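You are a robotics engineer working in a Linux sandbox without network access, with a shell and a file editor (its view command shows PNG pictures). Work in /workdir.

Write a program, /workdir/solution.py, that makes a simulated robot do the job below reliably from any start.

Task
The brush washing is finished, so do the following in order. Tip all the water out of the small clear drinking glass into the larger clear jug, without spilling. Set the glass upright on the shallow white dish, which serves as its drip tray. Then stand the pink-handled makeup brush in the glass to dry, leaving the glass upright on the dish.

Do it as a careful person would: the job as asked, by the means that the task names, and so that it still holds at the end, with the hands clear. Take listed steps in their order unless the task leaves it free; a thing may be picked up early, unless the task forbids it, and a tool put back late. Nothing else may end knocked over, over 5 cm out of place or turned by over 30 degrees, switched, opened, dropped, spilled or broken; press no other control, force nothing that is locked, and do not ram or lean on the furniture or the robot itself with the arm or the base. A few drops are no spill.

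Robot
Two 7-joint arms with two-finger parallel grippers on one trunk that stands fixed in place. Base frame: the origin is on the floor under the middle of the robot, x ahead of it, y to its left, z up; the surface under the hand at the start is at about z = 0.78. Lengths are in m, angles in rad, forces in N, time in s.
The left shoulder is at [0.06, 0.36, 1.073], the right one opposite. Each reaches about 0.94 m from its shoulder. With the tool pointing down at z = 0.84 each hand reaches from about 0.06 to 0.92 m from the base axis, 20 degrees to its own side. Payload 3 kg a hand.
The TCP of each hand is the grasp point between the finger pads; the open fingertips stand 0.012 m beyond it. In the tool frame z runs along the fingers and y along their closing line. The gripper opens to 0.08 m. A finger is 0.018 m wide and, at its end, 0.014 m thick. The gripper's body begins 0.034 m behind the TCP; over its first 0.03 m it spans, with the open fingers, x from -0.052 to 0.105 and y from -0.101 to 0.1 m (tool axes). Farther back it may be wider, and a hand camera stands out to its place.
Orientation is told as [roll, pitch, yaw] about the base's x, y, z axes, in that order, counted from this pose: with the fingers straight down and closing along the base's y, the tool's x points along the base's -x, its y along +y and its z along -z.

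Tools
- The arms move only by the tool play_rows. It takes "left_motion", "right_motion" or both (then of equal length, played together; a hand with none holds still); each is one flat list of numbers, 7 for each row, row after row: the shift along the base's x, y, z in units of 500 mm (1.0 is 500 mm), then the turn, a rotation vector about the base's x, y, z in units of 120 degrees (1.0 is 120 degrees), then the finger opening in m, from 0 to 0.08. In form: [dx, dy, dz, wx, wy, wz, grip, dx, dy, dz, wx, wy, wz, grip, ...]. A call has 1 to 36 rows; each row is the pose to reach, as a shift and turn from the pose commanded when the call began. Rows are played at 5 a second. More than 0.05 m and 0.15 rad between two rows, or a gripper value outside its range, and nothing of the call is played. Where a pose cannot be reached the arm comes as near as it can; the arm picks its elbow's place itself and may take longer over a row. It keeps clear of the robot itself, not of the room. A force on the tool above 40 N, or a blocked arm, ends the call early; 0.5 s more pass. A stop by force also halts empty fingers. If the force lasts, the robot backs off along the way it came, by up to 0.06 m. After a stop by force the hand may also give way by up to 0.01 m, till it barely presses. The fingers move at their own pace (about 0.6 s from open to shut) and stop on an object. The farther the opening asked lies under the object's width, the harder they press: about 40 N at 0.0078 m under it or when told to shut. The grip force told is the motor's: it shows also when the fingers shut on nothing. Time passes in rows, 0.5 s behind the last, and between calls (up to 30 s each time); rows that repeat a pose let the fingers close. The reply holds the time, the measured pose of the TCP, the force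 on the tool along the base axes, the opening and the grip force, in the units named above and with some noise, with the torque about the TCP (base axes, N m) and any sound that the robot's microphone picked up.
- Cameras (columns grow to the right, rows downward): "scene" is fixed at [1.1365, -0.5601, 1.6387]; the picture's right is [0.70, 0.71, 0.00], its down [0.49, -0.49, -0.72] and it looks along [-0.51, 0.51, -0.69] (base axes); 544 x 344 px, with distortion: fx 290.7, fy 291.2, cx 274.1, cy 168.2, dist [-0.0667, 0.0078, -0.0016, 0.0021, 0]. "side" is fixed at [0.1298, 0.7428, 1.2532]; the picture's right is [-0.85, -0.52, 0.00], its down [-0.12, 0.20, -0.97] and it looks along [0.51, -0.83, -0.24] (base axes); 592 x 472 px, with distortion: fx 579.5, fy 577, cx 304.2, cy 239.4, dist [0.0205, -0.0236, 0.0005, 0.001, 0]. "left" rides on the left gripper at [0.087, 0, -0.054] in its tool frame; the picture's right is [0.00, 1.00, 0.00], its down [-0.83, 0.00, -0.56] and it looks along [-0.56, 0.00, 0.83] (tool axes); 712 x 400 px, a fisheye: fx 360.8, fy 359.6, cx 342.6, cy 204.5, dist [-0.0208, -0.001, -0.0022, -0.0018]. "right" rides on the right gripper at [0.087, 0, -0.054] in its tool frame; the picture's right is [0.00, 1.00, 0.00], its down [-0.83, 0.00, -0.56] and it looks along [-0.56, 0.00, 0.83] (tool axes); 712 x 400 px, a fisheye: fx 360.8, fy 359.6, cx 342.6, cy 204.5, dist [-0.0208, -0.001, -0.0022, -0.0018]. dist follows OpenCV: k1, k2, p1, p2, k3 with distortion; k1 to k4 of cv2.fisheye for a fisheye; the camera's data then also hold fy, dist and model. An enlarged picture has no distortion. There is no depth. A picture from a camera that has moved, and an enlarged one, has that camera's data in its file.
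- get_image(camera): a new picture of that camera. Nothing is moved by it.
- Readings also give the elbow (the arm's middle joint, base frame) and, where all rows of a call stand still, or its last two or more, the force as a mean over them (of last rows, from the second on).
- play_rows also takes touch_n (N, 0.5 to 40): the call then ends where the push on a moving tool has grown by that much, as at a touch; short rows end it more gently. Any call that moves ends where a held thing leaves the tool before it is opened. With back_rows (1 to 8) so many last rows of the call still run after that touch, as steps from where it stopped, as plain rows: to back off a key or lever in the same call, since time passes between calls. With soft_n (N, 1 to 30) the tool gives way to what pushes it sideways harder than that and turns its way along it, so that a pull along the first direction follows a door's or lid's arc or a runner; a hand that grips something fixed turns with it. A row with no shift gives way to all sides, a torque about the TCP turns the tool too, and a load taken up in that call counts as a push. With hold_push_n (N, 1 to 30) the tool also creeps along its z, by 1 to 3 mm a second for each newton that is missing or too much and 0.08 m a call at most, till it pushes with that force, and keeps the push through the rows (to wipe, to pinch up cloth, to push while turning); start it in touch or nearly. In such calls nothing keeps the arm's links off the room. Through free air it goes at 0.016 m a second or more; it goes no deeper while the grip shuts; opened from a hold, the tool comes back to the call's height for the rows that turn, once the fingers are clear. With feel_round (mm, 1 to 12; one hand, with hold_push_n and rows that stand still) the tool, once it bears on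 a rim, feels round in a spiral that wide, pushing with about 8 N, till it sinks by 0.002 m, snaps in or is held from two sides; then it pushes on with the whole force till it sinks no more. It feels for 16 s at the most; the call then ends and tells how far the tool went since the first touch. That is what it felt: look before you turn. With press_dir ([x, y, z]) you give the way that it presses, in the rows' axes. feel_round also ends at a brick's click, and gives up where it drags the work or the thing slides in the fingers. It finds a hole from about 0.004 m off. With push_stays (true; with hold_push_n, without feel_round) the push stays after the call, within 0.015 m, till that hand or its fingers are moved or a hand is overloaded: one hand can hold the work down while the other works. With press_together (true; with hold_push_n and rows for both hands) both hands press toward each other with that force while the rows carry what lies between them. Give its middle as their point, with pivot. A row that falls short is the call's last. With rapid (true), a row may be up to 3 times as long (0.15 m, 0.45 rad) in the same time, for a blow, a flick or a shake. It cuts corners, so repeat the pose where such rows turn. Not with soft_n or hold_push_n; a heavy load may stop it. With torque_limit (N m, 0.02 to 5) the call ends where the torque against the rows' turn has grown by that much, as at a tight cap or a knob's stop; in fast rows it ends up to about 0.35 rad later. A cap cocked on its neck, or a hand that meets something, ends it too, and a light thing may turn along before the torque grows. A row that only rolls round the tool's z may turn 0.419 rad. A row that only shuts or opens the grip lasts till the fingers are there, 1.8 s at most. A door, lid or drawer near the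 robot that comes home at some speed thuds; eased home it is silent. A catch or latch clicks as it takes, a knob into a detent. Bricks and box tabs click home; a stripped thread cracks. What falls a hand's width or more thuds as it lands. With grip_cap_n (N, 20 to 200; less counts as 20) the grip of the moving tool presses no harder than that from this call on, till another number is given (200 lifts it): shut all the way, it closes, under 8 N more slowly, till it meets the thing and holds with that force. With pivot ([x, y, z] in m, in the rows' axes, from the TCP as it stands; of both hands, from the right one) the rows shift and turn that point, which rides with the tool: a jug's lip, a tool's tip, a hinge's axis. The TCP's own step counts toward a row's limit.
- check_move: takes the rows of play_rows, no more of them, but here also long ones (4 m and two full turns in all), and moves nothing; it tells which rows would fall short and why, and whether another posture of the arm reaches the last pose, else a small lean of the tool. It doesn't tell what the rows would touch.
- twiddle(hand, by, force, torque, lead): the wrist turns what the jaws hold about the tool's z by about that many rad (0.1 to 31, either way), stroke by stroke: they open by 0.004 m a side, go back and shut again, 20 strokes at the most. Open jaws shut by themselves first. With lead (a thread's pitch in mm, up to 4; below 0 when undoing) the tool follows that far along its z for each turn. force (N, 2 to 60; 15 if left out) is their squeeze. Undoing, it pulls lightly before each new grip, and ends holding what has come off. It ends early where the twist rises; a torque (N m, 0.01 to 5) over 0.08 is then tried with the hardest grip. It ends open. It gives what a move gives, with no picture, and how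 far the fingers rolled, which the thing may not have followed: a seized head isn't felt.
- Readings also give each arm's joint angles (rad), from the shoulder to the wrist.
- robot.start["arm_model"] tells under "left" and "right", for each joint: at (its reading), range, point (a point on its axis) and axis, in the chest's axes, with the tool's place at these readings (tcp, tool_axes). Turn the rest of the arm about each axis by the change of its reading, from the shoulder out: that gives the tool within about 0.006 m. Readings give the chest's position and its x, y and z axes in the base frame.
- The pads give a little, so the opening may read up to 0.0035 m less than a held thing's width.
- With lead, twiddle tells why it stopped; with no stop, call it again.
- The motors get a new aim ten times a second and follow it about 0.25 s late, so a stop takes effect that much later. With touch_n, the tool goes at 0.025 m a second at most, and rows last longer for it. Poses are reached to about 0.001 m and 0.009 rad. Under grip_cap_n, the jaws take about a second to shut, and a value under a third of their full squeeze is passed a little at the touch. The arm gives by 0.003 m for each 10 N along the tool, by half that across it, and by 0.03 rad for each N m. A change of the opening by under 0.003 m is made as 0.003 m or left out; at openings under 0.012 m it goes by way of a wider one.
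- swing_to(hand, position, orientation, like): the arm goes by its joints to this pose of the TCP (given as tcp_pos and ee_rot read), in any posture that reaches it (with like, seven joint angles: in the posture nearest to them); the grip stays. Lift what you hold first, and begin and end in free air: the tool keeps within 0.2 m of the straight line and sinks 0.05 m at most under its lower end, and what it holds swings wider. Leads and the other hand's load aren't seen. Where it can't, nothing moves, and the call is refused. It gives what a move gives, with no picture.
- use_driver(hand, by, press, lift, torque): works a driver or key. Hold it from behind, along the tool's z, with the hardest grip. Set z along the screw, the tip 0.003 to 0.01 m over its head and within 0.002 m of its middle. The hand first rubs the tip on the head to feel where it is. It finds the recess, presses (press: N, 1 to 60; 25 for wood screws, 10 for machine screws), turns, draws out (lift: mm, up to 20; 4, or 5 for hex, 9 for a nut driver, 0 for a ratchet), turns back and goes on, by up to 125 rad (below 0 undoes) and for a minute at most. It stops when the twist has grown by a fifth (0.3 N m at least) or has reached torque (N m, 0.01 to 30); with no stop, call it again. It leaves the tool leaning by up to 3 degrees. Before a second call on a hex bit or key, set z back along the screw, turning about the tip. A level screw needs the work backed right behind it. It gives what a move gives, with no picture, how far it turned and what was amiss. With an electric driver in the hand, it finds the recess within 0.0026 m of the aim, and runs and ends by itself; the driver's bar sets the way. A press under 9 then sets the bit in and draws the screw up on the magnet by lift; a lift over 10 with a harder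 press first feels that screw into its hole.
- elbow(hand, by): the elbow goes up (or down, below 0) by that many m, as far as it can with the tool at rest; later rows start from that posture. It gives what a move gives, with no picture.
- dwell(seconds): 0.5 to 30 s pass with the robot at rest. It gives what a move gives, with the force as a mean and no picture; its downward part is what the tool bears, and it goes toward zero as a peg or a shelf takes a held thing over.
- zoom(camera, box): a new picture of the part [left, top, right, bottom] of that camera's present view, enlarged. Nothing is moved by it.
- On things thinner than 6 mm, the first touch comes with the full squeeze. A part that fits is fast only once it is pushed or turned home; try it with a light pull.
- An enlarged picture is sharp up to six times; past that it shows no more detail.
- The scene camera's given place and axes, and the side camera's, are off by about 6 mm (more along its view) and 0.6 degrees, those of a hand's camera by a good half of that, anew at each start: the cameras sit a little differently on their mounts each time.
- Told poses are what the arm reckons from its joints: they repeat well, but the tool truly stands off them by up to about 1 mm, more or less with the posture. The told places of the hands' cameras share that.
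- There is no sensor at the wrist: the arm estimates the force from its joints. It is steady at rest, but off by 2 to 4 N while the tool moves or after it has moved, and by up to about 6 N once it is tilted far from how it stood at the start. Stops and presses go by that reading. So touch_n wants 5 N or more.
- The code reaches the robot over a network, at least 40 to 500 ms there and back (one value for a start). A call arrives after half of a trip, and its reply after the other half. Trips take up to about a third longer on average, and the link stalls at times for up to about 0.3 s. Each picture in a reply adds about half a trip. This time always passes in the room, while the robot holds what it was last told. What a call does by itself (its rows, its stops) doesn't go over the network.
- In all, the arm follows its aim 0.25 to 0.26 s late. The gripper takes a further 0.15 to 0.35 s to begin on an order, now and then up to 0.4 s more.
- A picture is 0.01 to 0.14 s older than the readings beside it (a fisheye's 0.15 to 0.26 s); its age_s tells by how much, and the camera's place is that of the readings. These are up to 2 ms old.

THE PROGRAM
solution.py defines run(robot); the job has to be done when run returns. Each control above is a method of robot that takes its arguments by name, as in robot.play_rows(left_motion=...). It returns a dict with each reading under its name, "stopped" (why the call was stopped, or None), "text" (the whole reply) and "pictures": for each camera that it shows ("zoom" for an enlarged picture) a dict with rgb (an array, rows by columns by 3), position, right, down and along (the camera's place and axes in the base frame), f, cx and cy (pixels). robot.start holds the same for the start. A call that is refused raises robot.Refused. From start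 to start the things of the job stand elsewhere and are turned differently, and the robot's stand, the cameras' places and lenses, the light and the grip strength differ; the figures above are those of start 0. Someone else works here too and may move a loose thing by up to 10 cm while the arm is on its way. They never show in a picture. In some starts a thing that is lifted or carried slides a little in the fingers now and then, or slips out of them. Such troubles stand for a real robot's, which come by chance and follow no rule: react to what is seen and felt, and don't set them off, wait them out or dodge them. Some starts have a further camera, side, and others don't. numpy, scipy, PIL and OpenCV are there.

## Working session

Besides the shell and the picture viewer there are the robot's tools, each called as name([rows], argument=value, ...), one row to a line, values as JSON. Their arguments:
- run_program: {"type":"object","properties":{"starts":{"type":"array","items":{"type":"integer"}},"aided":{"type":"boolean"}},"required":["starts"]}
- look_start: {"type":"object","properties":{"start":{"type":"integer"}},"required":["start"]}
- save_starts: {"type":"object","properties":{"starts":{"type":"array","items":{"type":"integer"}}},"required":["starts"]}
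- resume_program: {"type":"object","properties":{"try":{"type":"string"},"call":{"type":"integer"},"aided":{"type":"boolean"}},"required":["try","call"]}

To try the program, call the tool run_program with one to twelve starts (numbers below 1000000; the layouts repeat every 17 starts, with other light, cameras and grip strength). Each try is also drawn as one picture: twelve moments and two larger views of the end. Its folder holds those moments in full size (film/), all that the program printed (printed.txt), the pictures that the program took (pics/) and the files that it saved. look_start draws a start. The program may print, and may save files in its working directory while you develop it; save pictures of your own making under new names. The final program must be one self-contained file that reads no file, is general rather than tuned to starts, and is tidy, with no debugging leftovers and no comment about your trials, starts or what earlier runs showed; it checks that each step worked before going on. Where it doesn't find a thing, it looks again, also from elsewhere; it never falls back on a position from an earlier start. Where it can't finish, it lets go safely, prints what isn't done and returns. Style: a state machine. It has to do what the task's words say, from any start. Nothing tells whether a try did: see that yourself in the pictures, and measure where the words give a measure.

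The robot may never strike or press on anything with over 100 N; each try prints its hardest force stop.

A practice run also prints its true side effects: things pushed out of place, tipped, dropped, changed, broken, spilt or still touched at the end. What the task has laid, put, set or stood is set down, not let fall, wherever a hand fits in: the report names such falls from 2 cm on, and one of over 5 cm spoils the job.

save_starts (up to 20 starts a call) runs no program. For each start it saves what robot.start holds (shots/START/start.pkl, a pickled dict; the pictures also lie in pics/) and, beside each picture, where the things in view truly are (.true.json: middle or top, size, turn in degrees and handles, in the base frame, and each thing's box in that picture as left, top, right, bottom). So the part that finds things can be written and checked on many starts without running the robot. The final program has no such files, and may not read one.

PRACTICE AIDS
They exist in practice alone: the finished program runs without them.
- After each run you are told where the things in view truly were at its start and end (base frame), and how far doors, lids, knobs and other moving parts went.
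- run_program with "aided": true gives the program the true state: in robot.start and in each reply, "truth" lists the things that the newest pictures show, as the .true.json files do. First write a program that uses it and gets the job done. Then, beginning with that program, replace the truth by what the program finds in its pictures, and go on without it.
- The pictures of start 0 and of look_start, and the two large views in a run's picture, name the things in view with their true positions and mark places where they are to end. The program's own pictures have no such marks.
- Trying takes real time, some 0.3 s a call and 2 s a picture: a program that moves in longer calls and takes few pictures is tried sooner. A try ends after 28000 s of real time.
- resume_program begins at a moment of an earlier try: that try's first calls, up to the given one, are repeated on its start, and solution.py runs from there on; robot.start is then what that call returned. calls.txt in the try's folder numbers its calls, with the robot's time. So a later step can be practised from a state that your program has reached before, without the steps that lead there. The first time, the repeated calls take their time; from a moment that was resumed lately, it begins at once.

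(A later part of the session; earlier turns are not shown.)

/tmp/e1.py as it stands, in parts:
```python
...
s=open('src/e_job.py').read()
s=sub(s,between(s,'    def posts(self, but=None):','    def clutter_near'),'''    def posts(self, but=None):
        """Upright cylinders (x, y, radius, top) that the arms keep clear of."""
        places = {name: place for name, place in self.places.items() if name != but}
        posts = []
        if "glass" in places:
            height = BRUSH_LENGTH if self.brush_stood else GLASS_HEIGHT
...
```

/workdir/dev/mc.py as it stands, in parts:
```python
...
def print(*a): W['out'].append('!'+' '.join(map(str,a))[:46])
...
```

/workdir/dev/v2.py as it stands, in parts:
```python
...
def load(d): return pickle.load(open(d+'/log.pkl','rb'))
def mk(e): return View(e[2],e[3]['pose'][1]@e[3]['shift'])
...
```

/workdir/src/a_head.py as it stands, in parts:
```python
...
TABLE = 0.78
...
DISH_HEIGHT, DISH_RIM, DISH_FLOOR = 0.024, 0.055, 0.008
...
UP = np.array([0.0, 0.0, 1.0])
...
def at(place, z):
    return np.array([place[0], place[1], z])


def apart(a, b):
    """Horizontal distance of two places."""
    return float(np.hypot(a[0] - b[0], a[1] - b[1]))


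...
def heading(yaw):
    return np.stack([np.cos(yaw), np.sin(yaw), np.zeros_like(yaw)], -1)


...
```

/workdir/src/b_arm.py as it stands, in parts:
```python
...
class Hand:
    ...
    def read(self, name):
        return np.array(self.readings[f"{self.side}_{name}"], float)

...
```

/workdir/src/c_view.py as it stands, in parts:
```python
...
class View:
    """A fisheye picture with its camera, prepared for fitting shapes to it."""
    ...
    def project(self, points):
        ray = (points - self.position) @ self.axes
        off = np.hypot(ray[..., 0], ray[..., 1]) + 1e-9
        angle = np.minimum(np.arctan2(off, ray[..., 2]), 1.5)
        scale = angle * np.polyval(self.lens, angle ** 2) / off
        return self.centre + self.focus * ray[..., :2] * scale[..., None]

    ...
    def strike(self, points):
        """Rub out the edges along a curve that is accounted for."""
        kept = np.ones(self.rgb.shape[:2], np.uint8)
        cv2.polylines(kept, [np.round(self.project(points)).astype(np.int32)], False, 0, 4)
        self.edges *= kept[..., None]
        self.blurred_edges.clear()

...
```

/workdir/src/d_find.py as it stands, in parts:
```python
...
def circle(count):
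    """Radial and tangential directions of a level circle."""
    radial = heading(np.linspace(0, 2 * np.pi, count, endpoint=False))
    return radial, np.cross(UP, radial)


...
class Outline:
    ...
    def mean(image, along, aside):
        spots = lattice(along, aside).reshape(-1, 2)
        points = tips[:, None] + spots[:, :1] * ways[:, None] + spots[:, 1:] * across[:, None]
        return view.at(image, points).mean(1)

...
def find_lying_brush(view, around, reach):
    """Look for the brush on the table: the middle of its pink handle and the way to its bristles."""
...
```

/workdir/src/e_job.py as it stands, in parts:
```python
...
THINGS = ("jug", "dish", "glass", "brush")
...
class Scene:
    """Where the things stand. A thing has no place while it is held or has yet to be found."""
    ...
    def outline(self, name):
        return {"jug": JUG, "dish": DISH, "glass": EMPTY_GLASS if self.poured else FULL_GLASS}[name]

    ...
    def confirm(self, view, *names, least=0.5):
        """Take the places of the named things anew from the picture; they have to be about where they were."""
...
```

run_program(starts=[2,9,5,12], aided=true)

```text
start 2: the program ran to its end; ended at 193 s after 101 calls; force stops 0; side effects: none; picture: runs/026_start2/film.png
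truly, at the start (base frame, m): rinse glass middle [0.564, 0.358, 0.828], turned -140.0 degrees; water jug middle [0.667, 0.08, 0.852], turned -46.0 degrees; trinket dish middle [0.586, -0.179, 0.792], turned -53.0 degrees; makeup brush middle [0.755, -0.307, 0.796], turned 89.0 degrees
truly, at the end (base frame, m): rinse glass middle [0.587, -0.179, 0.836], turned -110.0 degrees; water jug middle [0.667, 0.08, 0.852], turned -46.0 degrees; trinket dish middle [0.586, -0.179, 0.792], turned -52.0 degrees; makeup brush middle [0.755, -0.307, 0.796], turned 89.0 degrees; makeup brush middle [0.89, -0.08, 0.796], turned 176.0 degrees; polish cap middle [0.83, 0.07, 0.821], turned 90.0 degrees; nail polish middle [0.83, 0.07, 0.805], turned 90.0 degrees; middle table drawer middle [0.719, 0.049, 0.671], slid to 0.0 (shut 0.0, open 0.33)
truly, parts that move: left table drawer slides from 0 (shut) to 330 (open) mm: 0 at the start, 0 to 0 on the way, 0 at the end; middle table drawer slides from 0 (shut) to 330 (open) mm: 0 at the start, 0 to 0 on the way, 0 at the end; powder compact lid turns from 0 (shut) to 115 (open) degrees: -0 at the start, -0 to -0 on the way, -0 at the end; glass cleaner trigger turns from 0 (shut) to 20 (open) degrees: -0 at the start, -0 to -0 on the way, -0 at the end
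SET_GLASS: the dish is not where it was seen
TAKE_GLASS: the glass is not where it was seen
TAKE_GLASS: the glass is not where it was seen
TAKE_GLASS: the glass is not where it was seen
TAKE_GLASS: the glass is not where it was seen
TAKE_GLASS: the glass is not where it was seen
Not done: setting the glass on the dish; standing the brush in the glass

start 9: the program ran to its end; ended at 186 s after 99 calls; force stops 0; side effects: none; picture: runs/026_start9/film.png
truly, at the start (base frame, m): rinse glass middle [0.518, 0.459, 0.828], turned 106.0 degrees; water jug middle [0.359, 0.127, 0.852], turned -177.0 degrees; trinket dish middle [0.353, -0.261, 0.792], turned 88.0 degrees; makeup brush middle [0.313, -0.427, 0.796], turned -80.0 degrees; polish cap middle [0.58, 0.12, 0.821], turned 90.0 degrees; makeup brush middle [0.64, -0.03, 0.796], turned 176.0 degrees; polish cap middle [0.67, 0.1, 0.821], turned 110.0 degrees
truly, at the end (base frame, m): rinse glass middle [0.354, -0.262, 0.836], turned 140.0 degrees; water jug middle [0.359, 0.127, 0.852], turned -177.0 degrees; trinket dish middle [0.353, -0.261, 0.792], turned 88.0 degrees; makeup brush middle [0.348, -0.249, 0.871], turned 96.0 degrees; polish cap middle [0.58, 0.12, 0.821], turned 90.0 degrees; makeup brush middle [0.64, -0.03, 0.796], turned 176.0 degrees
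truly, parts that move: right table drawer slides from 0 (shut) to 330 (open) mm: 0 at the start, 0 to 0 on the way, 0 at the end; glass cleaner trigger turns from 0 (shut) to 20 (open) degrees: -0 at the start, -0 to -0 on the way, -0 at the end; left table drawer slides from 0 (shut) to 330 (open) mm: 0 at the start, 0 to 0 on the way, 0 at the end; middle table drawer slides from 0 (shut) to 330 (open) mm: 0 at the start, 0 to 0 on the way, 0 at the end; powder compact lid turns from 0 (shut) to 115 (open) degrees: -0 at the start, -0 to -0 on the way, -0 at the end; swivel mirror turns from 0 (shut) to 15 (open) degrees: 0 at the start, 0 to 0 on the way, 0 at the end; soap pump slides from 0 (shut) to 13 (open) mm: -0 at the start, -0 to -0 on the way, -0 at the end
Done: the water is in the jug, the glass on the dish and the brush in the glass.

start 5: the program ran to its end; ended at 185 s after 105 calls; force stops 0; side effects: none; picture: runs/026_start5/film.png
truly, at the start (base frame, m): rinse glass middle [0.764, 0.375, 0.828], turned 67.0 degrees; water jug middle [0.635, 0.077, 0.852], turned -128.0 degrees; trinket dish middle [0.598, -0.138, 0.792], turned 88.0 degrees; makeup brush middle [0.653, -0.279, 0.796], turned 179.0 degrees
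truly, at the end (base frame, m): rinse glass middle [0.599, -0.137, 0.836], turned 90.0 degrees; water jug middle [0.635, 0.077, 0.852], turned -128.0 degrees; trinket dish middle [0.599, -0.136, 0.792], turned 90.0 degrees; makeup brush middle [0.6, -0.123, 0.87], turned 56.0 degrees; polish cap middle [0.83, 0.12, 0.821], turned 90.0 degrees; makeup brush middle [0.89, -0.03, 0.796], turned 176.0 degrees; nail polish middle [0.83, 0.12, 0.805], turned 90.0 degrees; lipstick cap middle [0.84, 0.28, 0.83], turned 90.0 degrees
truly, parts that move: glass cleaner trigger turns from 0 (shut) to 20 (open) degrees: -0 at the start, -0 to -0 on the way, -0 at the end; middle table drawer slides from 0 (shut) to 330 (open) mm: 0 at the start, 0 to 0 on the way, 0 at the end; powder compact lid turns from 0 (shut) to 115 (open) degrees: -0 at the start, -0 to -0 on the way, -0 at the end; right table drawer slides from 0 (shut) to 330 (open) mm: 0 at the start, 0 to 0 on the way, 0 at the end
SET_GLASS: test: dish lost
STAND_BRUSH: test: glass lost
Done: the water is in the jug, the glass on the dish and the brush in the glass.

start 12: the program ran to its end; ended at 227 s after 100 calls; force stops 0; side effects: none; picture: runs/026_start12/film.png
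truly, at the start (base frame, m): rinse glass middle [0.662, 0.286, 0.828], turned 25.0 degrees; water jug middle [0.696, 0.09, 0.852], turned -179.0 degrees; trinket dish middle [0.74, -0.12, 0.792], turned -168.0 degrees; makeup brush middle [0.744, -0.325, 0.796], turned 82.0 degrees
truly, at the end (base frame, m): rinse glass middle [0.745, -0.119, 0.836], turned 64.0 degrees; water jug middle [0.696, 0.09, 0.852], turned -179.0 degrees; trinket dish middle [0.744, -0.119, 0.792], turned -170.0 degrees; makeup brush middle [0.749, -0.108, 0.87], turned 62.0 degrees; makeup brush middle [0.99, -0.08, 0.796], turned 176.0 degrees; polish cap middle [0.93, 0.07, 0.821], turned 90.0 degrees; nail polish middle [0.93, 0.07, 0.805], turned 90.0 degrees; lipstick cap middle [0.94, 0.23, 0.83], turned 90.0 degrees; lipstick cap middle [0.99, 0.15, 0.83], turned 90.0 degrees; lipstick middle [0.94, 0.23, 0.814], turned 90.0 degrees; polish cap middle [1.02, 0.05, 0.821], turned 110.0 degrees; middle table drawer middle [0.819, 0.049, 0.671], slid to 0.0 (shut 0.0, open 0.33); lipstick middle [0.99, 0.15, 0.814], turned 90.0 degrees; nail polish middle [1.02, 0.05, 0.805], turned 110.0 degrees
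truly, parts that move: middle table drawer slides from 0 (shut) to 330 (open) mm: 0 at the start, 0 to 0 on the way, 0 at the end; left table drawer slides from 0 (shut) to 330 (open) mm: 0 at the start, 0 to 0 on the way, 0 at the end; right table drawer slides from 0 (shut) to 330 (open) mm: 0 at the start, 0 to 0 on the way, 0 at the end
SET_GLASS: test: dish lost
STAND_BRUSH: test: glass lost
Done: the water is in the jug, the glass on the dish and the brush in the glass.
```

```bash
cd /workdir; grep -n "" runs/026_start2/dbg.txt | sed -n '40,150p' | cut -c1-170
```

```text
40:   water_tint -0.0006124675273895264
41:TROUBLE pass
42:   plan 80.0 [ 0.0756 -0.1726 -0.0653  2.2202  0.026   1.0875 -1.397 ] [0.0184 0.2043 0.8166 0.3254] 0
43:LOOK set_glass_R1 t 61.0 [ 0.5552 -0.3509  1.0889] w 0.08 F [-0.1  1.   0. ] q [ 0.145 -0.175 -0.133  2.222  0.017  1.087 -1.391]
44:   find jug 0.13 0.91 [0.6575 0.0876 0.78  ]  d 1.6 err [-0.2 -2.1]
45:   find dish 0.13 1.36 [ 0.5867 -0.18    0.78  ]  d 1.8 err [ 0.7 -1. ]
46:   plan (array([ 0.5867, -0.0477,  0.78  ]), np.float64(-0.17453292519943295)) [ 0.8256 -0.0226 -0.0569  2.3384 -1.6558  0.4791 -1.1065] [0.8999 0.0276 0.4318 0.1857] 
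47:LOOK pass_glass_L1 t 69.8 [ 0.4884 -0.0308  1.0398] w 0.074 F [ 2.3  1.8 -2.7] q [ 0.899 -0.021 -0.127  2.339 -1.665  0.483 -1.096]
48:   held [ 0.3 -0.6 -1.1] [ 0.4 -0.6  0.7] [-1.1  1.3] err [ 2.2 -0.  -1.7] tilt 33.4 true 30
49:LOOK pass_glass_L2 t 72.8 [ 0.5818 -0.0466  0.8733] w 0.074 F [ 1.3  0.3 -2.1] q [ 0.846  0.606 -0.028  2.122 -2.435  1.194 -0.257]
50:   held [-2.1  1.1  2.6] [-2.3  1.1 -1.9] [2.7 4.1] err [-0.1  1.7 -1. ] tilt -1.6 true 2
51:   feel left 0.0007 F [ 2.1  0.  -1.1] 
52:   feel left 0.0058 F [ 2.7 -0.2  0.3] stopped in row 13 (left hand): the force on the tool changed by as much as was asked; the commanded 
53:   fingers 0.08 0.0
54:   plan None [ 0.0546 -0.3049 -0.3927  2.3478 -2.2648 -0.2516 -1.1443] [0.294  0.1392 0.3243 0.3243] 0
55:   plan -10.0 [ 0.617  -0.0955  0.1767  2.4185 -1.4092  0.7392 -1.0796] [1.0992 0.028  0.6151 0.2012] 12
56:LOOK take_glass_R1 t 94.0 [ 0.4879 -0.0305  1.0403] w 0.08 F [1.5 0.  1.5] q [ 0.518 -0.099  0.276  2.421 -1.407  0.735 -1.082]
57:   find jug 0.13 1.16 [0.6569 0.0905 0.78  ]  d 1.7 err [-0.7  0.8]
58:   find glass 0.13 1.07 [ 0.5871 -0.0476  0.78  ]  d 0.4 err [-0.9 -0.6]
59:LOOK take_glass_R2 t 96.4 [ 0.5036 -0.0321  0.9401] w 0.08 F [-0.9 -0.5  2.2] q [ 0.637  0.199  0.225  2.405 -1.873  1.035 -0.562]
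60:   find jug 0.13 1.09 [0.6564 0.0893 0.78  ]  d 1.6 err [-1.3 -0.4]
61:   find glass 0.13 1.13 [ 0.5875 -0.0473  0.78  ]  d 0.5 err [-0.5 -0.3]
62:LOOK take_glass_R3 t 98.9 [ 0.5184 -0.036   0.8402] w 0.08 F [-0.1 -1.   1.2] q [ 0.737  0.597  0.178  2.293 -2.068  1.454 -0.274]
63:   find jug 0.13 0.80 [0.6556 0.0882 0.78  ]  d 2.5 err [-2.  -1.5]
64:   find glass 0.13 1.03 [ 0.5858 -0.0472  0.78  ]  d 1.7 err [-2.2 -0.2]
65:   feel left 0.0011 F [-1.6  0.   2.4] 
66:LOOK take_glass_R4 t 103.1 [ 0.5818 -0.0466  0.8339] w 0.08 F [-1.6  0.   2.4] q [ 0.677  0.656  0.113  2.173 -2.166  1.365 -0.298]
67:   held [-0.8  0.2 -3.1] [-0.6  0.2  0.5] [-2.2  2.3] err [-2.2  0.9 -1.9] tilt 2.3 true 0
68:   fingers 0.074 31.2
69:   plan -120.0 [ 0.2373  0.8789 -0.0668  1.0651  1.168   1.7469  1.0957] [1.3679 0.0427 0.6151 0.1382] 0
70:LOOK set_glass_L1 t 115.9 [0.7068 0.0283 1.0395] w 0.08 F [ 1.4  1.3 -1.9] q [ 0.243  0.874 -0.075  1.073  1.175  1.747  1.094]
71:   find jug 0.13 0.34 [0.6419 0.0805 0.78  ]  d 18.2 err [-15.7  -9.2]
72:   find dish 0.13 1.16 [ 0.585  -0.1824  0.78  ]  d 3.0 err [-1.  -3.4]
73:   plan -20.0 [ 0.5895 -0.2737  0.0223  2.6078 -1.433   0.7397 -1.0648] [0.177  0.049  0.4291 0.2445] 12
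74:LOOK set_glass_R2 t 118.7 [ 0.4907 -0.1479  1.0399] w 0.074 F [ 0.4 -0.4 -0.6] q [ 0.569 -0.272  0.047  2.608 -1.426  0.744 -1.065]
75:   held [-1.9 -0.2 -1. ] [-1.7 -0.2  1.6] [-1.6  2.9] err [-2.6  0.5 -0.5] tilt 32.0 true 30
76:   find jug 0.13 1.01 [0.6572 0.0908 0.78  ]  d 1.8 err [-0.4  1.1]
77:   find dish 0.13 0.78 [ 0.5862 -0.1776  0.78  ]  d 4.9 err [0.2 1.4]
78:LOOK set_glass_R3 t 121.9 [ 0.5878 -0.1788  0.8889] w 0.074 F [-1.  -0.6 -0.7] q [ 0.527  0.368  0.042  2.409 -2.143  1.183 -0.316]
79:   held [-0.4  0.5  5.1] [-0.7  0.5  0.5] [2.8 5.7] err [-3.4  0.9  2.7] tilt 5.0 true 6
80:LOOK set_glass_L2 t 121.9 [0.7071 0.0287 1.04  ] w 0.08 F [ 1.7  0.2 -1.2] q [ 0.241  0.874 -0.073  1.072  1.173  1.747  1.093]
81:   find dish 0.13 0.83 [ 0.5865 -0.1801  0.78  ]  d 2.4 err [ 0.5 -1.1]
82:   feel left 0.0002 F [-0.9  0.8  0.1] 
83:   feel left 0.0029 F [-1.7 -2.1  6.3] 
84:   fingers 0.08 0.1
85:LOOK set_glass_L3 t 134.8 [0.7071 0.0286 1.04  ] w 0.08 F [ 1.8  0.  -1.3] q [ 0.241  0.876 -0.073  1.072  1.173  1.747  1.093]
86:   find jug 0.13 0.41 [0.6462 0.0893 0.78  ]  d 11.8 err [-11.4  -0.4]
87:   find dish 0.13 1.23 [ 0.4532 -0.326   0.78  ]  d 199.2 err [-132.8 -147. ]
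88:PRINT SET_GLASS: the dish is not where it was seen
89:   plan None [ 0.243  -0.214   0.0033  1.8959  0.043   1.629   0.2449] [0.2049 0.2243 1.141  0.3263] 0
90:   plan None [ 0.243  -0.214   0.0033  1.8959  0.043   1.629   0.2449] [0.2049 0.2243 1.141  0.3263] 0
91:LOOK survey_L2 t 138.3 [0.4999 0.24   1.2198] w 0.08 F [ 1.6 -1.5  0.3] q [ 0.272 -0.215 -0.023  1.897  0.037  1.628  0.25 ]
92:   find glass 0.38 0.88 [ 0.5516 -0.1165  0.788 ]   err [-35.4  62.5]
93:   plan None [ 0.2435 -0.2141  0.0024  1.8962  0.0428  1.6289  0.2446] [0.2297 0.2242 1.1406 0.3263] 0
94:   plan None [ 0.2435 -0.2141  0.0024  1.8962  0.0428  1.6289  0.2446] [0.2297 0.2242 1.1406 0.3263] 0
95:LOOK survey_R2 t 143.5 [ 0.5004 -0.2402  1.2207] w 0.08 F [ 1.9  0.  -0.2] q [ 0.293 -0.213 -0.04   1.894  0.031  1.63   0.257]
96:   find glass 0.38 1.32 [ 0.5867 -0.179   0.78  ]   err [-0.3 -0. ]
97:   plan None [ 0.3708 -0.7124  0.0006  2.3103  0.0639  1.7062  0.3747] [0.0631 0.1416 0.7266 0.2931] 0
98:   plan None [ 0.3708 -0.7124  0.0006  2.3103  0.0639  1.7062  0.3747] [0.0631 0.1416 0.7266 0.2931] 0
99:LOOK survey_L3 t 146.1 [0.3302 0.2401 1.2199] w 0.08 F [ 0.8 -0.2 -1. ] q [ 0.368 -0.712  0.003  2.311  0.065  1.707  0.375]
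100:   find glass 0.38 0.74 [ 0.544  -0.1143  0.78  ]   err [-43.   64.7]
101:   plan None [ 0.3711 -0.7126 -0.0001  2.3106  0.0635  1.7063  0.3745] [0.0629 0.1415 0.7262 0.293 ] 0
102:   plan None [ 0.3711 -0.7126 -0.0001  2.3106  0.0635  1.7063  0.3745] [0.0629 0.1415 0.7262 0.293 ] 0
103:LOOK survey_R3 t 148.9 [ 0.3299 -0.24    1.2198] w 0.08 F [0.7 0.7 1. ] q [ 0.37  -0.712  0.003  2.311  0.063  1.707  0.379]
104:   find glass 0.38 1.17 [ 0.5926 -0.1791  0.78  ]   err [ 5.6 -0.1]
105:   plan None [0.5651 0.2353 0.0081 1.3537 0.0931 1.6993 0.5782] [0.1183 0.1133 0.9037 0.2881] 0
106:   plan None [0.5651 0.2353 0.0081 1.3537 0.0931 1.6993 0.5782] [0.1183 0.1133 0.9037 0.2881] 0
107:LOOK survey_R4 t 152.2 [ 0.5498 -0.0194  1.2199] w 0.08 F [-0.1  1.6  1. ] q [0.51  0.237 0.077 1.353 0.08  1.7   0.59 ]
108:   find glass 0.38 1.27 [ 0.5878 -0.1817  0.78  ]   err [ 0.8 -2.7]
109:   plan None [-0.0659  0.0624 -0.0032  1.5771 -0.0119  1.6761 -0.0693] [0.1254 0.1625 1.1271 0.3102] 0
110:   plan None [-0.0659  0.0624 -0.0032  1.5771 -0.0119  1.6761 -0.0693] [0.1254 0.1625 1.1271 0.3102] 0
111:LOOK survey_L4 t 155.3 [0.6007 0.4006 1.2194] w 0.08 F [-0.4 -1.5  0. ] q [ 0.005  0.063 -0.079  1.578 -0.009  1.674 -0.077]
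112:   find glass 0.38 0.66 [0.8905 0.3679 0.78  ]   err [303.5 546.9]
113:   plan None [-0.0663  0.0626 -0.0032  1.5772 -0.012   1.676  -0.0697] [0.0916 0.3072 1.1272 0.3102] 0
114:   plan None [-0.0663  0.0626 -0.0032  1.5772 -0.012   1.676  -0.0697] [0.0916 0.3072 1.1272 0.3102] 0
115:LOOK survey_R5 t 158.9 [ 0.6005 -0.3988  1.2197] w 0.08 F [0.4 0.5 0. ] q [ 0.113  0.061 -0.187  1.581 -0.003  1.67  -0.077]
116:   find glass 0.38 1.36 [ 0.5871 -0.1771  0.78  ]   err [0.1 1.9]
117:   plan -30.0 [ 0.5702 -0.1625  0.1337  2.4844 -1.2627  0.9205 -1.0293] [0.8742 0.048  0.5451 0.2113] 14
118:LOOK take_glass_R5 t 165.0 [ 0.5011 -0.1271  1.04  ] w 0.08 F [ 0.  -0.2  1.7] q [ 0.487 -0.166  0.213  2.485 -1.25   0.906 -1.038]
119:   find jug 0.13 1.08 [0.6567 0.0905 0.78  ]  d 1.8 err [-0.9  0.8]
120:   find glass 0.13 1.30 [ 0.5902 -0.1819  0.78  ]  d 5.7 err [ 3.2 -2.9]
121:LOOK take_glass_R6 t 167.3 [ 0.5161 -0.1391  0.9397] w 0.08 F [-2.   0.2  0.7] q [ 0.496  0.155  0.257  2.477 -1.677  1.162 -0.548]
122:   find jug 0.13 0.57 [0.6631 0.0964 0.78  ]  d 8.9 err [5.5 6.7]
123:   find glass 0.13 1.23 [ 0.56   -0.1643  0.78  ]  d 34.9 err [-27.   14.7]
124:PRINT TAKE_GLASS: the glass is not where it was seen
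125:   plan -20.0 [ 0.5973 -0.3022  0.1002  2.6328 -1.3633  0.7826 -1.0591] [0.6119 0.0413 0.3992 0.225 ] 6
126:LOOK take_glass_R7 t 173.1 [ 0.4657 -0.1298  1.0399] w 0.08 F [ 0.2 -0.5  1.9] q [ 0.583 -0.304  0.115  2.635 -1.368  0.778 -1.051]
127:   find jug 0.13 1.12 [0.6573 0.0903 0.78  ]  d 1.4 err [-0.3  0.6]
128:   find glass 0.13 1.28 [ 0.5919 -0.1814  0.78  ]  d 36.2 err [ 4.9 -2.4]
129:PRINT TAKE_GLASS: the glass is not where it was seen
130:   plan -30.0 [ 0.5681 -0.1599  0.1194  2.4824 -1.2738  0.9107 -1.0323] [0.6569 0.0461 0.5472 0.211 ] 15
131:LOOK take_glass_R8 t 176.8 [ 0.5062 -0.1313  1.0396] w 0.08 F [-1.   0.8  2.3] q [ 0.562 -0.159  0.124  2.482 -1.276  0.906 -1.031]
132:   find jug 0.13 1.11 [0.6568 0.0903 0.78  ]  d 1.6 err [-0.8  0.6]
133:   find glass 0.13 1.31 [ 0.5876 -0.1795  0.78  ]  d 4.7 err [ 0.6 -0.5]
134:LOOK take_glass_R9 t 179.1 [ 0.5135 -0.1368  0.9407] w 0.08 F [-0.8  1.   2.8] q [ 0.583  0.15   0.178  2.473 -1.649  1.155 -0.559]
135:   find jug 0.13 0.59 [0.663  0.0959 0.78  ]  d 8.5 err [5.4 6.2]
136:   find glass 0.13 1.19 [ 0.5595 -0.1635  0.78  ]  d 32.4 err [-27.5  15.5]
137:PRINT TAKE_GLASS: the glass is not where it was seen
138:   plan -20.0 [ 0.5975 -0.3018  0.1029  2.6324 -1.3611  0.784  -1.0589] [0.6034 0.0418 0.3996 0.2249] 5
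139:LOOK take_glass_R10 t 184.8 [ 0.4662 -0.1295  1.0405] w 0.08 F [0.3 0.5 2.7] q [ 0.579 -0.302  0.117  2.632 -1.354  0.777 -1.066]
140:   find jug 0.13 1.15 [0.6567 0.0902 0.78  ]  d 1.7 err [-1.   0.5]
141:   find glass 0.13 1.31 [ 0.5913 -0.1813  0.78  ]  d 36.4 err [ 4.3 -2.3]
142:PRINT TAKE_GLASS: the glass is not where it was seen
143:   plan -30.0 [ 0.5686 -0.161   0.1201  2.4835 -1.273   0.9114 -1.032 ] [0.6565 0.046  0.5461 0.2111] 15
144:LOOK take_glass_R11 t 188.5 [ 0.5053 -0.132   1.0402] w 0.08 F [-1.3 -0.7  2.5] q [ 0.559 -0.164  0.127  2.485 -1.272  0.906 -1.035]
145:   find jug 0.13 1.09 [0.6576 0.0903 0.78  ]  d 1.2 err [-0.1  0.6]
146:   find glass 0.13 1.31 [ 0.5883 -0.1794  0.78  ]  d 3.6 err [ 1.3 -0.4]
147:LOOK take_glass_R12 t 190.7 [ 0.5136 -0.1356  0.94  ] w 0.08 F [-0.1  0.4  2.4] q [ 0.579  0.155  0.183  2.471 -1.656  1.162 -0.548]
148:   find jug 0.13 0.59 [0.6631 0.096  0.78  ]  d 8.6 err [5.5 6.3]
149:   find glass 0.13 1.16 [ 0.5593 -0.1633  0.78  ]  d 33.2 err [-27.7  15.7]
150:PRINT TAKE_GLASS: the glass is not where it was seen
```

```bash
cd /workdir; cat dev/v2.py; cat dev/falsefit.py; python - <<'E'
import pickle,cv2,numpy as np
exec(open('/workdir/dev/v2.py').read())
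L=pickle.load(open('runs/026_start2/log.pkl','rb'))
e=[e for e in L if e[0]=='set_glass_L3'][0]
v=View(e[2],e[3]['pose'][1]@e[3]['shift']); im=e[2]['rgb'].copy()
for c in ([0.4532,-0.326,.78],[.586,-.179,.78]):
    p=v.project(np.array(c)+.0535*circle(40)[0]+.023*UP)
    for x in p: cv2.circle(im,tuple(np.round(x).astype(int).tolist()),1,(255,0,0),-1)
cv2.imwrite('/tmp/a.png',cv2.resize(im[...,::-1],None,fx=1.5,fy=1.5))
E
```

```text
import pickle,glob,os,sys,numpy as np
np.set_printoptions(precision=4,suppress=True,linewidth=200)
for f in ('a_head','c_view','d_find','b_arm','e_job'): exec(open(f'/workdir/src/{f}.py').read())
def load(d): return pickle.load(open(d+'/log.pkl','rb'))
def mk(e): return View(e[2],e[3]['pose'][1]@e[3]['shift'])
def looks(name,pat):
    for d in sorted(sum((glob.glob('/workdir/runs/'+p) for p in pat.split()),[])):
        for e in load(d):
            if e[0]==name: yield d.split('/')[-1],mk(e),e[3]
def grid(ims,n,path='/tmp/a.png'):
    while len(ims)%n: ims.append(ims[0]*0)
    cv2.imwrite(path,np.vstack([np.hstack(ims[i:i+n]) for i in range(0,len(ims),n)]))
def arms(s):
    st=pickle.load(open(f'/workdir/shots/{s}/start.pkl','rb'))
    return [Arm(st['arm_model'][k],np.array(st['chest position']),np.array(st['chest axes'])) for k in ('left','right')]
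exec(open('/workdir/dev/v2.py').read())
import re,json
def truth(s):
    T={}
    for f in glob.glob(f'/workdir/shots/{s%17}/pics/*.true.json'):
        t=json.load(open(f)); t=t if isinstance(t,list) else t['things']
        for x in t:
            n={'trinket dish':'dish','rinse glass':'glass','water jug':'jug'}.get(x['name'])
            if n: T[n]=np.array(x['centre'])-(.0135*heading(rad(x['yaw'])) if n=='jug' else 0)
    return T
F=[];B={}
for d in sorted(sum((glob.glob('/workdir/runs/'+p) for p in sys.argv[1:]),[])):
    s=int(d.split('start')[1]); T=truth(s); sc=Scene()
    for e in load(d):
        if not e[0].startswith('survey'): break
        v=mk(e); st=e[3]['pose'][0][:2]
        for n in THINGS[:3]:
            r=sc.find(v,n,st+(.14,0),.38)
            if apart(r.place,T[n])>.025: F.append((round(r.clarity,2),n,d[14:],e[0],r.place[:2]))
            else:
                B.setdefault(n,{}).setdefault(d.split('/')[-1],[]).append(round(r.clarity,2))
                if r.clarity>.8: sc.note(n,r)
            sc.strike(v,n)
for k,v in B.items(): print(k,len(v),sorted((max(x),n[4:]) for n,x in v.items())[:6])
F.sort(key=lambda f:-f[0])
for f in F[:6]: print(f)
```

View /tmp/a.png

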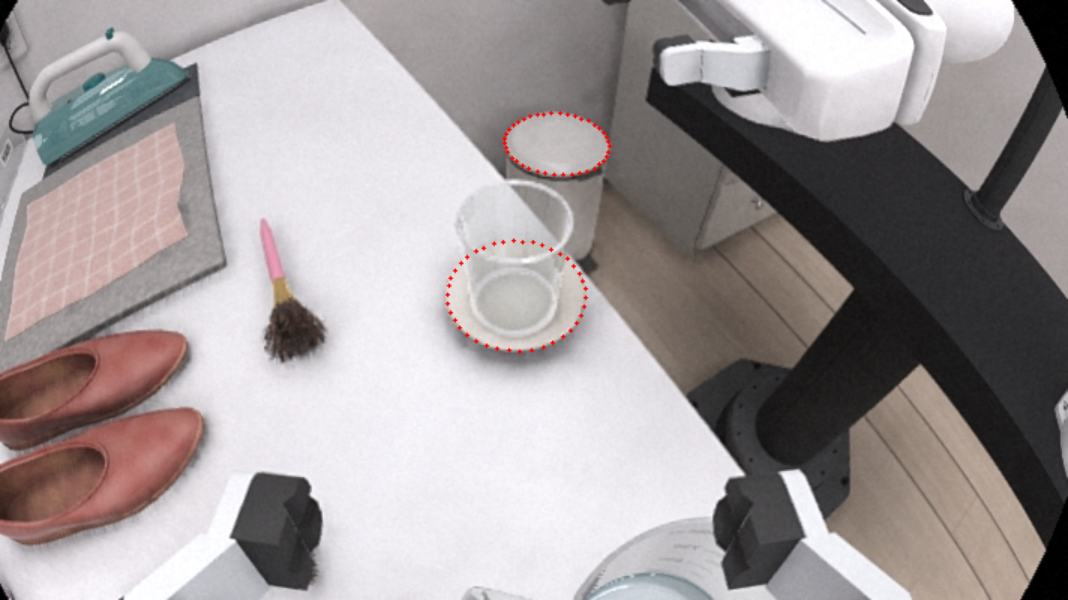

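```bash
cd /workdir; python dev/stats.py '023_*' '021_*' '020_*' | grep -v -e feel -e held -e tint | awk '$0 ~ /n *[0-9]/' | cut -c1-130
```

```text
other jug near                 n253 val 0.00(2) / 0.90 / 1.55  d 4.2/15.4(118)  err 1.3/13.0
take_glass_L1 glass 0.13       n 22 val 0.92(5) / 1.25 / 1.45  d 12.7/102.0(7)  err 0.6/5.0
take_glass_L2 glass 0.13       n 22 val 1.10(10) / 1.28 / 1.47  d 1.4/3.8(5)  err 0.3/2.3
take_glass_L3 glass 0.13       n 22 val 0.97(113) / 1.14 / 1.44  d 1.9/3.9(5)  err 0.4/3.8
pour_L1 jug 0.13               n 22 val 0.72(117) / 1.01 / 1.39  d 11.6/94.8(8)  err 0.6/4.7
pour_L2 jug 0.13               n 22 val 0.73(7) / 0.92 / 1.18  d 6.6/106.4(7)  err 5.4/104.1
set_glass_R1 dish 0.13         n 22 val 1.20(114) / 1.39 / 1.51  d 7.5/92.0(10)  err 0.7/6.0
set_glass_L1 dish 0.13         n 22 val 0.78(2) / 0.96 / 1.19  d 3.0/6.3(8)  err 0.7/5.0
set_glass_R2 dish 0.13         n 22 val 0.37(115) / 0.79 / 1.43  d 6.0/63.1(117)  err 1.0/5.2
set_glass_R3 dish 0.13         n 22 val 0.71(10) / 1.16 / 1.53  d 8.2/142.6(8)  err 7.0/145.1
set_glass_R3 glass 0.13        n 19 val 1.04(4) / 1.22 / 1.37  d 7.1/93.6(4)  err 1.0/10.8
other jug far                  n 49 val 0.00(105) / 0.27 / 0.60  d 134.0/192.2(8)  err 97.4/210.1
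take_brush_R1 brush 0.13       n 22 val 1.63(4) / 1.73 / 1.81  d 11.8/98.2(4)  err -1.0/-1.0
take_brush_R2 brush 0.13       n 22 val 1.44(115) / 1.58 / 1.72  d 1.5/5.1(8)  err -1.0/-1.0
stand_brush_L1 dish 0.13       n 22 val 1.09(115) / 1.21 / 1.30  d 3.7/11.9(8)  err 1.1/6.9
stand_brush_L1 glass 0.13      n 22 val 0.66(8) / 0.88 / 1.04  d 5.7/20.2(4)  err 2.1/10.4
stand_brush_L2 dish 0.13       n 22 val 0.71(4) / 1.20 / 1.29  d 0.7/6.5(4)  err 1.3/7.2
stand_brush_L2 glass 0.13      n 22 val 0.77(113) / 0.95 / 1.07  d 4.8/72.1(4)  err 28.3/595.9
stand_brush_L3 dish 0.13       n 21 val 1.08(114) / 1.20 / 1.27  d 0.3/0.6(8)  err 1.1/7.4
stand_brush_L3 glass 0.13      n 21 val 0.77(14) / 1.01 / 1.17  d 1.1/6.3(113)  err 1.4/7.8
check_R1 dish 0.13             n 21 val 1.02(117) / 1.15 / 1.23  d 0.4/0.9(16)  err 1.1/6.9
check_R1 glass 0.13            n 21 val 0.51(115) / 0.69 / 0.83  d 18.9/131.9(9)  err 11.4/132.0
check_R1 glass 0.01            n  3 val 0.49(9) / 0.57 / 0.61  d 4.5/6.7(113)  err 2.6/4.4
set_glass_R4 dish 0.13         n  3 val 0.37(115) / 0.92 / 1.25  d 1.7/2.4(115)  err 1.7/5.1
set_glass_R4 glass 0.13        n  2 val 1.14(10) / 1.15 / 1.17  d 0.7/1.1(8)  err 3.2/5.3
take_brush_R3 brush 0.13       n  4 val 1.55(4) / 1.64 / 1.73  d 3.7/8.0(8)  err -1.0/-1.0
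take_brush_R4 brush 0.13       n  2 val 1.58(11) / 1.65 / 1.72  d 3.8/6.3(8)  err -1.0/-1.0
take_glass_L4 glass 0.13       n  2 val 1.08(7) / 1.15 / 1.21  d 2.0/2.1(16)  err 1.5/2.3
pour_L3 jug 0.13               n  2 val 0.88(8) / 0.90 / 0.91  d 1.6/1.7(8)  err 2.3/2.7
stand_brush_L1 glass 0.01      n  1 val 0.92(4) / 0.92 / 0.92  d 20.2/20.2(4)  err 10.4/10.4
stand_brush_L2 glass 0.01      n  1 val 0.71(4) / 0.71 / 0.71  d 14.4/14.4(4)  err 517.8/517.8
take_glass_L5 glass 0.13       n  1 val 1.31(4) / 1.31 / 1.31  d 69.6/69.6(4)  err 578.1/578.1
pour_L2 jug 0.01               n  1 val 0.67(7) / 0.67 / 0.67  d 0.9/0.9(7)  err 1.9/1.9
pour_L1 jug 0.01               n  1 val 0.06(8) / 0.06 / 0.06  d 12.6/12.6(8)  err 89.5/89.5
set_glass_L2 dish 0.13         n  1 val 0.90(8) / 0.90 / 0.90  d 5.5/5.5(8)  err 5.7/5.7
set_glass_R3 dish 0.01         n  1 val 0.67(8) / 0.67 / 0.67  d 7.0/7.0(8)  err 6.8/6.8
set_glass_L3 dish 0.13         n  1 val 0.83(115) / 0.83 / 0.83  d 3.1/3.1(115)  err -1.0/-1.0
set_glass_R5 dish 0.13         n  1 val 1.49(115) / 1.49 / 1.49  d 6.0/6.0(115)  err -1.0/-1.0
set_glass_L5 dish 0.13         n  1 val 0.88(115) / 0.88 / 0.88  d 3.3/3.3(115)  err -1.0/-1.0
set_glass_R6 dish 0.13         n  1 val 0.42(115) / 0.42 / 0.42  d 2.5/2.5(115)  err -1.0/-1.0
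set_glass_R7 dish 0.13         n  1 val 1.22(115) / 1.22 / 1.22  d 2.3/2.3(115)  err -1.0/-1.0
set_glass_R7 glass 0.13        n  1 val 1.28(115) / 1.28 / 1.28  d 1.9/1.9(115)  err -1.0/-1.0
set_glass_R2 dish 0.01         n  1 val 0.41(117) / 0.41 / 0.41  d 3.0/3.0(117)  err -1.0/-1.0
```

```bash
cd /workdir; cat > dev/moved.py <<'E'
"""Offline: how confirm() would react if the thing had been moved; stores near and wide fits."""
exec(open('/workdir/dev/v2.py').read())
W={'take_glass_L1':'glass','take_glass_L2':'glass','take_glass_L3':'glass','pour_L1':'jug','pour_L2':'jug','set_glass_R1':'dish','set_glass_L1':'dish','set_glass_R2':'dish','take_brush_R1':'brush','take_brush_R2':'brush','stand_brush_L1':'dish glass','stand_brush_L3':'dish glass','set_glass_R3':'dish glass','check_R1':''}
part=int(sys.argv[1]); rng=np.random.default_rng(part); out=[]
for d in sorted(glob.glob('/workdir/runs/023_*'))[part::2]:
    for e in load(d):
        names=W.get(e[0],'').split()
        if not names or any(n not in e[3]['places'] for n in names): continue
        v=mk(e); sc=Scene(); P=e[3]['places']; sc.poured=not e[0].startswith(('take_glass','pour')); floor=DISH_FLOOR*(len(names)==2)
        def find(n,a,r): return find_lying_brush(v,a,r) if n=='brush' else sc.outline(n).find(v,at(a,TABLE+floor*(n=='glass')),r)
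        for n in THINGS:
            if n in names:
                true=find(n,P[n],.01)
                for k in range(9):
                    off=heading(rng.uniform(0,7))*rng.uniform(.025,.1)*(k>0); known=true.place+off
                    near,wide=find(n,known,.01),find(n,known,.13)
                    out.append((d[-3:],e[0],n,np.linalg.norm(off),true.clarity,*[x for s in(near,wide) for x in (s.clarity,apart(s.place,known),apart(s.place,true.place))]))
            if n in P and n!='brush': sc.outline(n).strike(v,P[n])
pickle.dump(out,open(f'/tmp/moved{part}.pkl','wb'))
E
export OMP_NUM_THREADS=1 OPENBLAS_NUM_THREADS=1; time (timeout 550 python dev/moved.py 0 & timeout 550 python dev/moved.py 1; wait)
cat > /tmp/mv.py <<'E'
import pickle,collections,numpy as np
R=sum((pickle.load(open(f'/tmp/moved{k}.pkl','rb')) for k in (0,1)),[])
def old(nc,nd,ne,wc,wd,we,least):
    if wc>1 and wd>.02: return 'moved' if we<.015 else 'MOVEDWRONG'
    c,d,e=(wc,wd,we) if wd<=.02 else (nc,nd,ne)
    if c<least or d>.02: return 'lost'
    return 'ok' if e<.012 else 'WRONG'
def new(nc,nd,ne,wc,wd,we,least,still=.75,gain=1.25):
    c,d,e=nc,nd,ne
    if wd<.14 and wc>gain*nc and (wc>1 or nc<still): c,d,e=wc,wd,we
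    if d>.02 and c>1: return 'moved' if e<.015 else 'MOVEDWRONG'
    if c<least or d>.02: return 'lost'
    return 'ok' if e<.012 else 'WRONG'
for f in (old,new):
    C=collections.defaultdict(collections.Counter)
    for r in R: C[r[1],r[2]][('moved:' if r[3] else 'still:')+f(*r[5:],1 if r[2]=='brush' else .5)]+=1
    print(f.__name__)
    for k,c in C.items(): print('  ',k,dict(sorted(c.items())))
print('near clarity at a wrong place')
C=collections.defaultdict(list)
for r in R:
    if r[3] and r[7]>.012 and r[6]<=.02: C[r[1],r[2]].append((r[5],r[5]/r[4]))
for k,v in C.items(): print('  ',k,np.sort([x[0] for x in v])[-4:].round(2),np.sort([x[1] for x in v])[-3:].round(2), 'true min',round(min(r[4] for r in R if (r[1],r[2])==k),2))
E
python /tmp/mv.py
```

```text
old
   ('take_glass_L1', 'glass') {'moved:moved': 80, 'still:ok': 10}
   ('take_glass_L2', 'glass') {'moved:moved': 80, 'still:ok': 10}
   ('take_glass_L3', 'glass') {'moved:lost': 7, 'moved:moved': 73, 'still:ok': 10}
   ('pour_L1', 'jug') {'moved:lost': 32, 'moved:moved': 48, 'still:ok': 10}
   ('pour_L2', 'jug') {'moved:lost': 64, 'moved:moved': 16, 'still:ok': 10}
   ('set_glass_R1', 'dish') {'moved:moved': 80, 'still:ok': 10}
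   ('set_glass_L1', 'dish') {'moved:lost': 72, 'moved:moved': 8, 'still:ok': 10}
   ('set_glass_R2', 'dish') {'moved:lost': 80, 'still:lost': 2, 'still:ok': 8}
   ('set_glass_R3', 'dish') {'moved:moved': 72, 'still:ok': 9}
   ('set_glass_R3', 'glass') {'moved:moved': 72, 'still:ok': 9}
   ('take_brush_R1', 'brush') {'moved:moved': 80, 'still:ok': 10}
   ('take_brush_R2', 'brush') {'moved:moved': 80, 'still:ok': 10}
   ('stand_brush_L1', 'dish') {'moved:moved': 80, 'still:ok': 10}
   ('stand_brush_L1', 'glass') {'moved:MOVEDWRONG': 2, 'moved:lost': 63, 'moved:moved': 15, 'still:ok': 10}
   ('stand_brush_L3', 'dish') {'moved:moved': 80, 'still:ok': 10}
   ('stand_brush_L3', 'glass') {'moved:lost': 32, 'moved:moved': 48, 'still:ok': 10}
new
   ('take_glass_L1', 'glass') {'moved:moved': 80, 'still:ok': 10}
   ('take_glass_L2', 'glass') {'moved:moved': 80, 'still:ok': 10}
   ('take_glass_L3', 'glass') {'moved:lost': 7, 'moved:moved': 73, 'still:ok': 10}
   ('pour_L1', 'jug') {'moved:lost': 32, 'moved:moved': 48, 'still:ok': 10}
   ('pour_L2', 'jug') {'moved:lost': 64, 'moved:moved': 16, 'still:ok': 10}
   ('set_glass_R1', 'dish') {'moved:moved': 80, 'still:ok': 10}
   ('set_glass_L1', 'dish') {'moved:lost': 72, 'moved:moved': 8, 'still:ok': 10}
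   ('set_glass_R2', 'dish') {'moved:lost': 80, 'still:lost': 2, 'still:ok': 8}
   ('set_glass_R3', 'dish') {'moved:moved': 72, 'still:ok': 9}
   ('set_glass_R3', 'glass') {'moved:moved': 72, 'still:ok': 9}
   ('take_brush_R1', 'brush') {'moved:moved': 80, 'still:ok': 10}
   ('take_brush_R2', 'brush') {'moved:moved': 79, 'moved:ok': 1, 'still:ok': 10}
   ('stand_brush_L1', 'dish') {'moved:moved': 80, 'still:ok': 10}
   ('stand_brush_L1', 'glass') {'moved:MOVEDWRONG': 1, 'moved:lost': 64, 'moved:moved': 15, 'still:ok': 10}
   ('stand_brush_L3', 'dish') {'moved:moved': 80, 'still:ok': 10}
   ('stand_brush_L3', 'glass') {'moved:lost': 32, 'moved:moved': 48, 'still:ok': 10}
near clarity at a wrong place
   ('take_glass_L1', 'glass') [0.33 0.4  0.46 0.82] [0.3  0.35 0.63] true min 1.15
   ('take_glass_L2', 'glass') [0.31 0.32 0.37 0.59] [0.27 0.28 0.43] true min 1.12
   ('take_glass_L3', 'glass') [0.37 0.38 0.4  0.5 ] [0.33 0.33 0.48] true min 1.03
   ('pour_L1', 'jug') [0.41 0.42 0.44 0.45] [0.43 0.43 0.45] true min 0.72
   ('pour_L2', 'jug') [0.37 0.39 0.41 0.41] [0.44 0.44 0.5 ] true min 0.82
   ('set_glass_R1', 'dish') [0.18 0.19 0.2  0.45] [0.14 0.14 0.37] true min 1.21
   ('set_glass_L1', 'dish') [0.34 0.36 0.4  0.43] [0.44 0.49 0.52] true min 0.82
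   ('set_glass_R2', 'dish') [0.38 0.41 0.42 0.44] [0.68 1.   1.08] true min 0.37
   ('set_glass_R3', 'dish') [0.63 0.69 0.7  0.87] [0.59 0.59 0.71] true min 1.07
   ('set_glass_R3', 'glass') [0.5  0.52 0.55 0.56] [0.41 0.45 0.46] true min 1.1
   ('take_brush_R1', 'brush') [0.29 0.29 0.32 0.75] [0.17 0.18 0.42] true min 1.64
   ('take_brush_R2', 'brush') [0.52 0.54 0.63 0.69] [0.33 0.43 0.44] true min 1.44
   ('stand_brush_L1', 'dish') [0.51 0.55 0.57 0.6 ] [0.44 0.44 0.54] true min 1.09
   ('stand_brush_L1', 'glass') [0.37 0.41 0.43 0.54] [0.46 0.49 0.52] true min 0.76
   ('stand_brush_L3', 'dish') [0.62 0.65 0.67 0.74] [0.51 0.62 0.64] true min 1.08
   ('stand_brush_L3', 'glass') [0.36 0.37 0.37 0.46] [0.36 0.36 0.48] true min 0.95
real	2m8.802s
user	3m58.655s
sys	0m12.681s
```

```bash
cd /workdir; python - <<'E'
import glob,re,numpy as np,collections
D=collections.defaultdict(list)
for d in sorted(glob.glob('runs/02[0346]_*')):
    look='';dish=None
    for l in open(d+'/dbg.txt'):
        w=l.split()
        if not w: continue
        if w[0]=='LOOK': look=w[1]; dish=None
        elif w[0]=='find' and not look.startswith('survey'):
            p=np.array(list(map(float,re.search(r'\[(.*?)\]',l)[1].split())))
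            if w[1]=='dish': dish=p
            if w[1]=='glass' and dish is not None:
                x=np.hypot(*(p-dish)[:2])*1e3
                if x<30: D[look[:-1]].append(round(x,1))
for k,v in D.items(): print(k,len(v),np.mean(v).round(1),sorted(v)[-6:])
E
grep -h -A1 "LOOK survey" runs/026_start5/dbg.txt runs/026_start12/dbg.txt | grep find | cut -c1-90
```

```text
set_glass_R 21 1.5 [np.float64(1.7), np.float64(1.7), np.float64(1.7), np.float64(1.8), np.float64(3.1), np.float64(3.9)]
stand_brush_L 73 2.2 [np.float64(5.3), np.float64(6.6), np.float64(6.6), np.float64(7.3), np.float64(9.1), np.float64(9.2)]
check_R 23 3.0 [np.float64(5.6), np.float64(5.7), np.float64(5.8), np.float64(5.8), np.float64(6.3), np.float64(6.5)]
set_glass_L 2 1.2 [np.float64(0.7), np.float64(1.6)]
   find jug 0.38 1.45 [0.647  0.0863 0.78  ]   err [ 3.6 -1.3]
   find jug 0.38 1.39 [0.6439 0.0902 0.78  ]   err [0.6 2.5]
   find jug 0.38 1.17 [0.6475 0.0863 0.78  ]   err [ 4.2 -1.3]
   find dish 0.38 1.32 [ 0.5961 -0.1366  0.78  ]   err [-1.9  1.4]
   find dish 0.38 1.32 [ 0.5969 -0.1368  0.78  ]   err [-1.1  1.2]
   find dish 0.38 1.34 [ 0.5973 -0.1358  0.78  ]   err [-0.7  2.2]
   find dish 0.38 1.39 [ 0.5975 -0.1365  0.78  ]   err [-0.5  1.5]
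   find glass 0.38 1.01 [ 0.605  -0.1419  0.788 ]   err [ 5.  -5.9]
   find glass 0.38 1.26 [ 0.6097 -0.1431  0.788 ]   err [ 9.7 -7.1]
   find glass 0.38 0.82 [0.9682 0.3159 0.788 ]   err [368.2 451.9]
   find jug 0.38 1.42 [0.7091 0.0889 0.78  ]   err [-0.3 -1.3]
   find jug 0.38 1.49 [0.7116 0.0874 0.78  ]   err [ 2.1 -2.8]
   find dish 0.38 1.48 [ 0.7415 -0.1219  0.78  ]   err [ 1.5 -1.9]
   find dish 0.38 1.42 [ 0.7424 -0.1216  0.78  ]   err [ 2.4 -1.6]
   find dish 0.38 1.48 [ 0.7422 -0.1217  0.78  ]   err [ 2.2 -1.7]
   find dish 0.38 1.56 [ 0.7409 -0.1225  0.78  ]   err [ 0.9 -2.5]
   find glass 0.38 0.94 [ 0.7383 -0.118   0.788 ]   err [-6.7  1. ]
   find glass 0.38 0.71 [0.7785 0.5278 0.788 ]   err [ 33.5 646.8]
   find glass 0.38 0.79 [0.9867 0.1998 0.788 ]   err [241.7 318.8]
```

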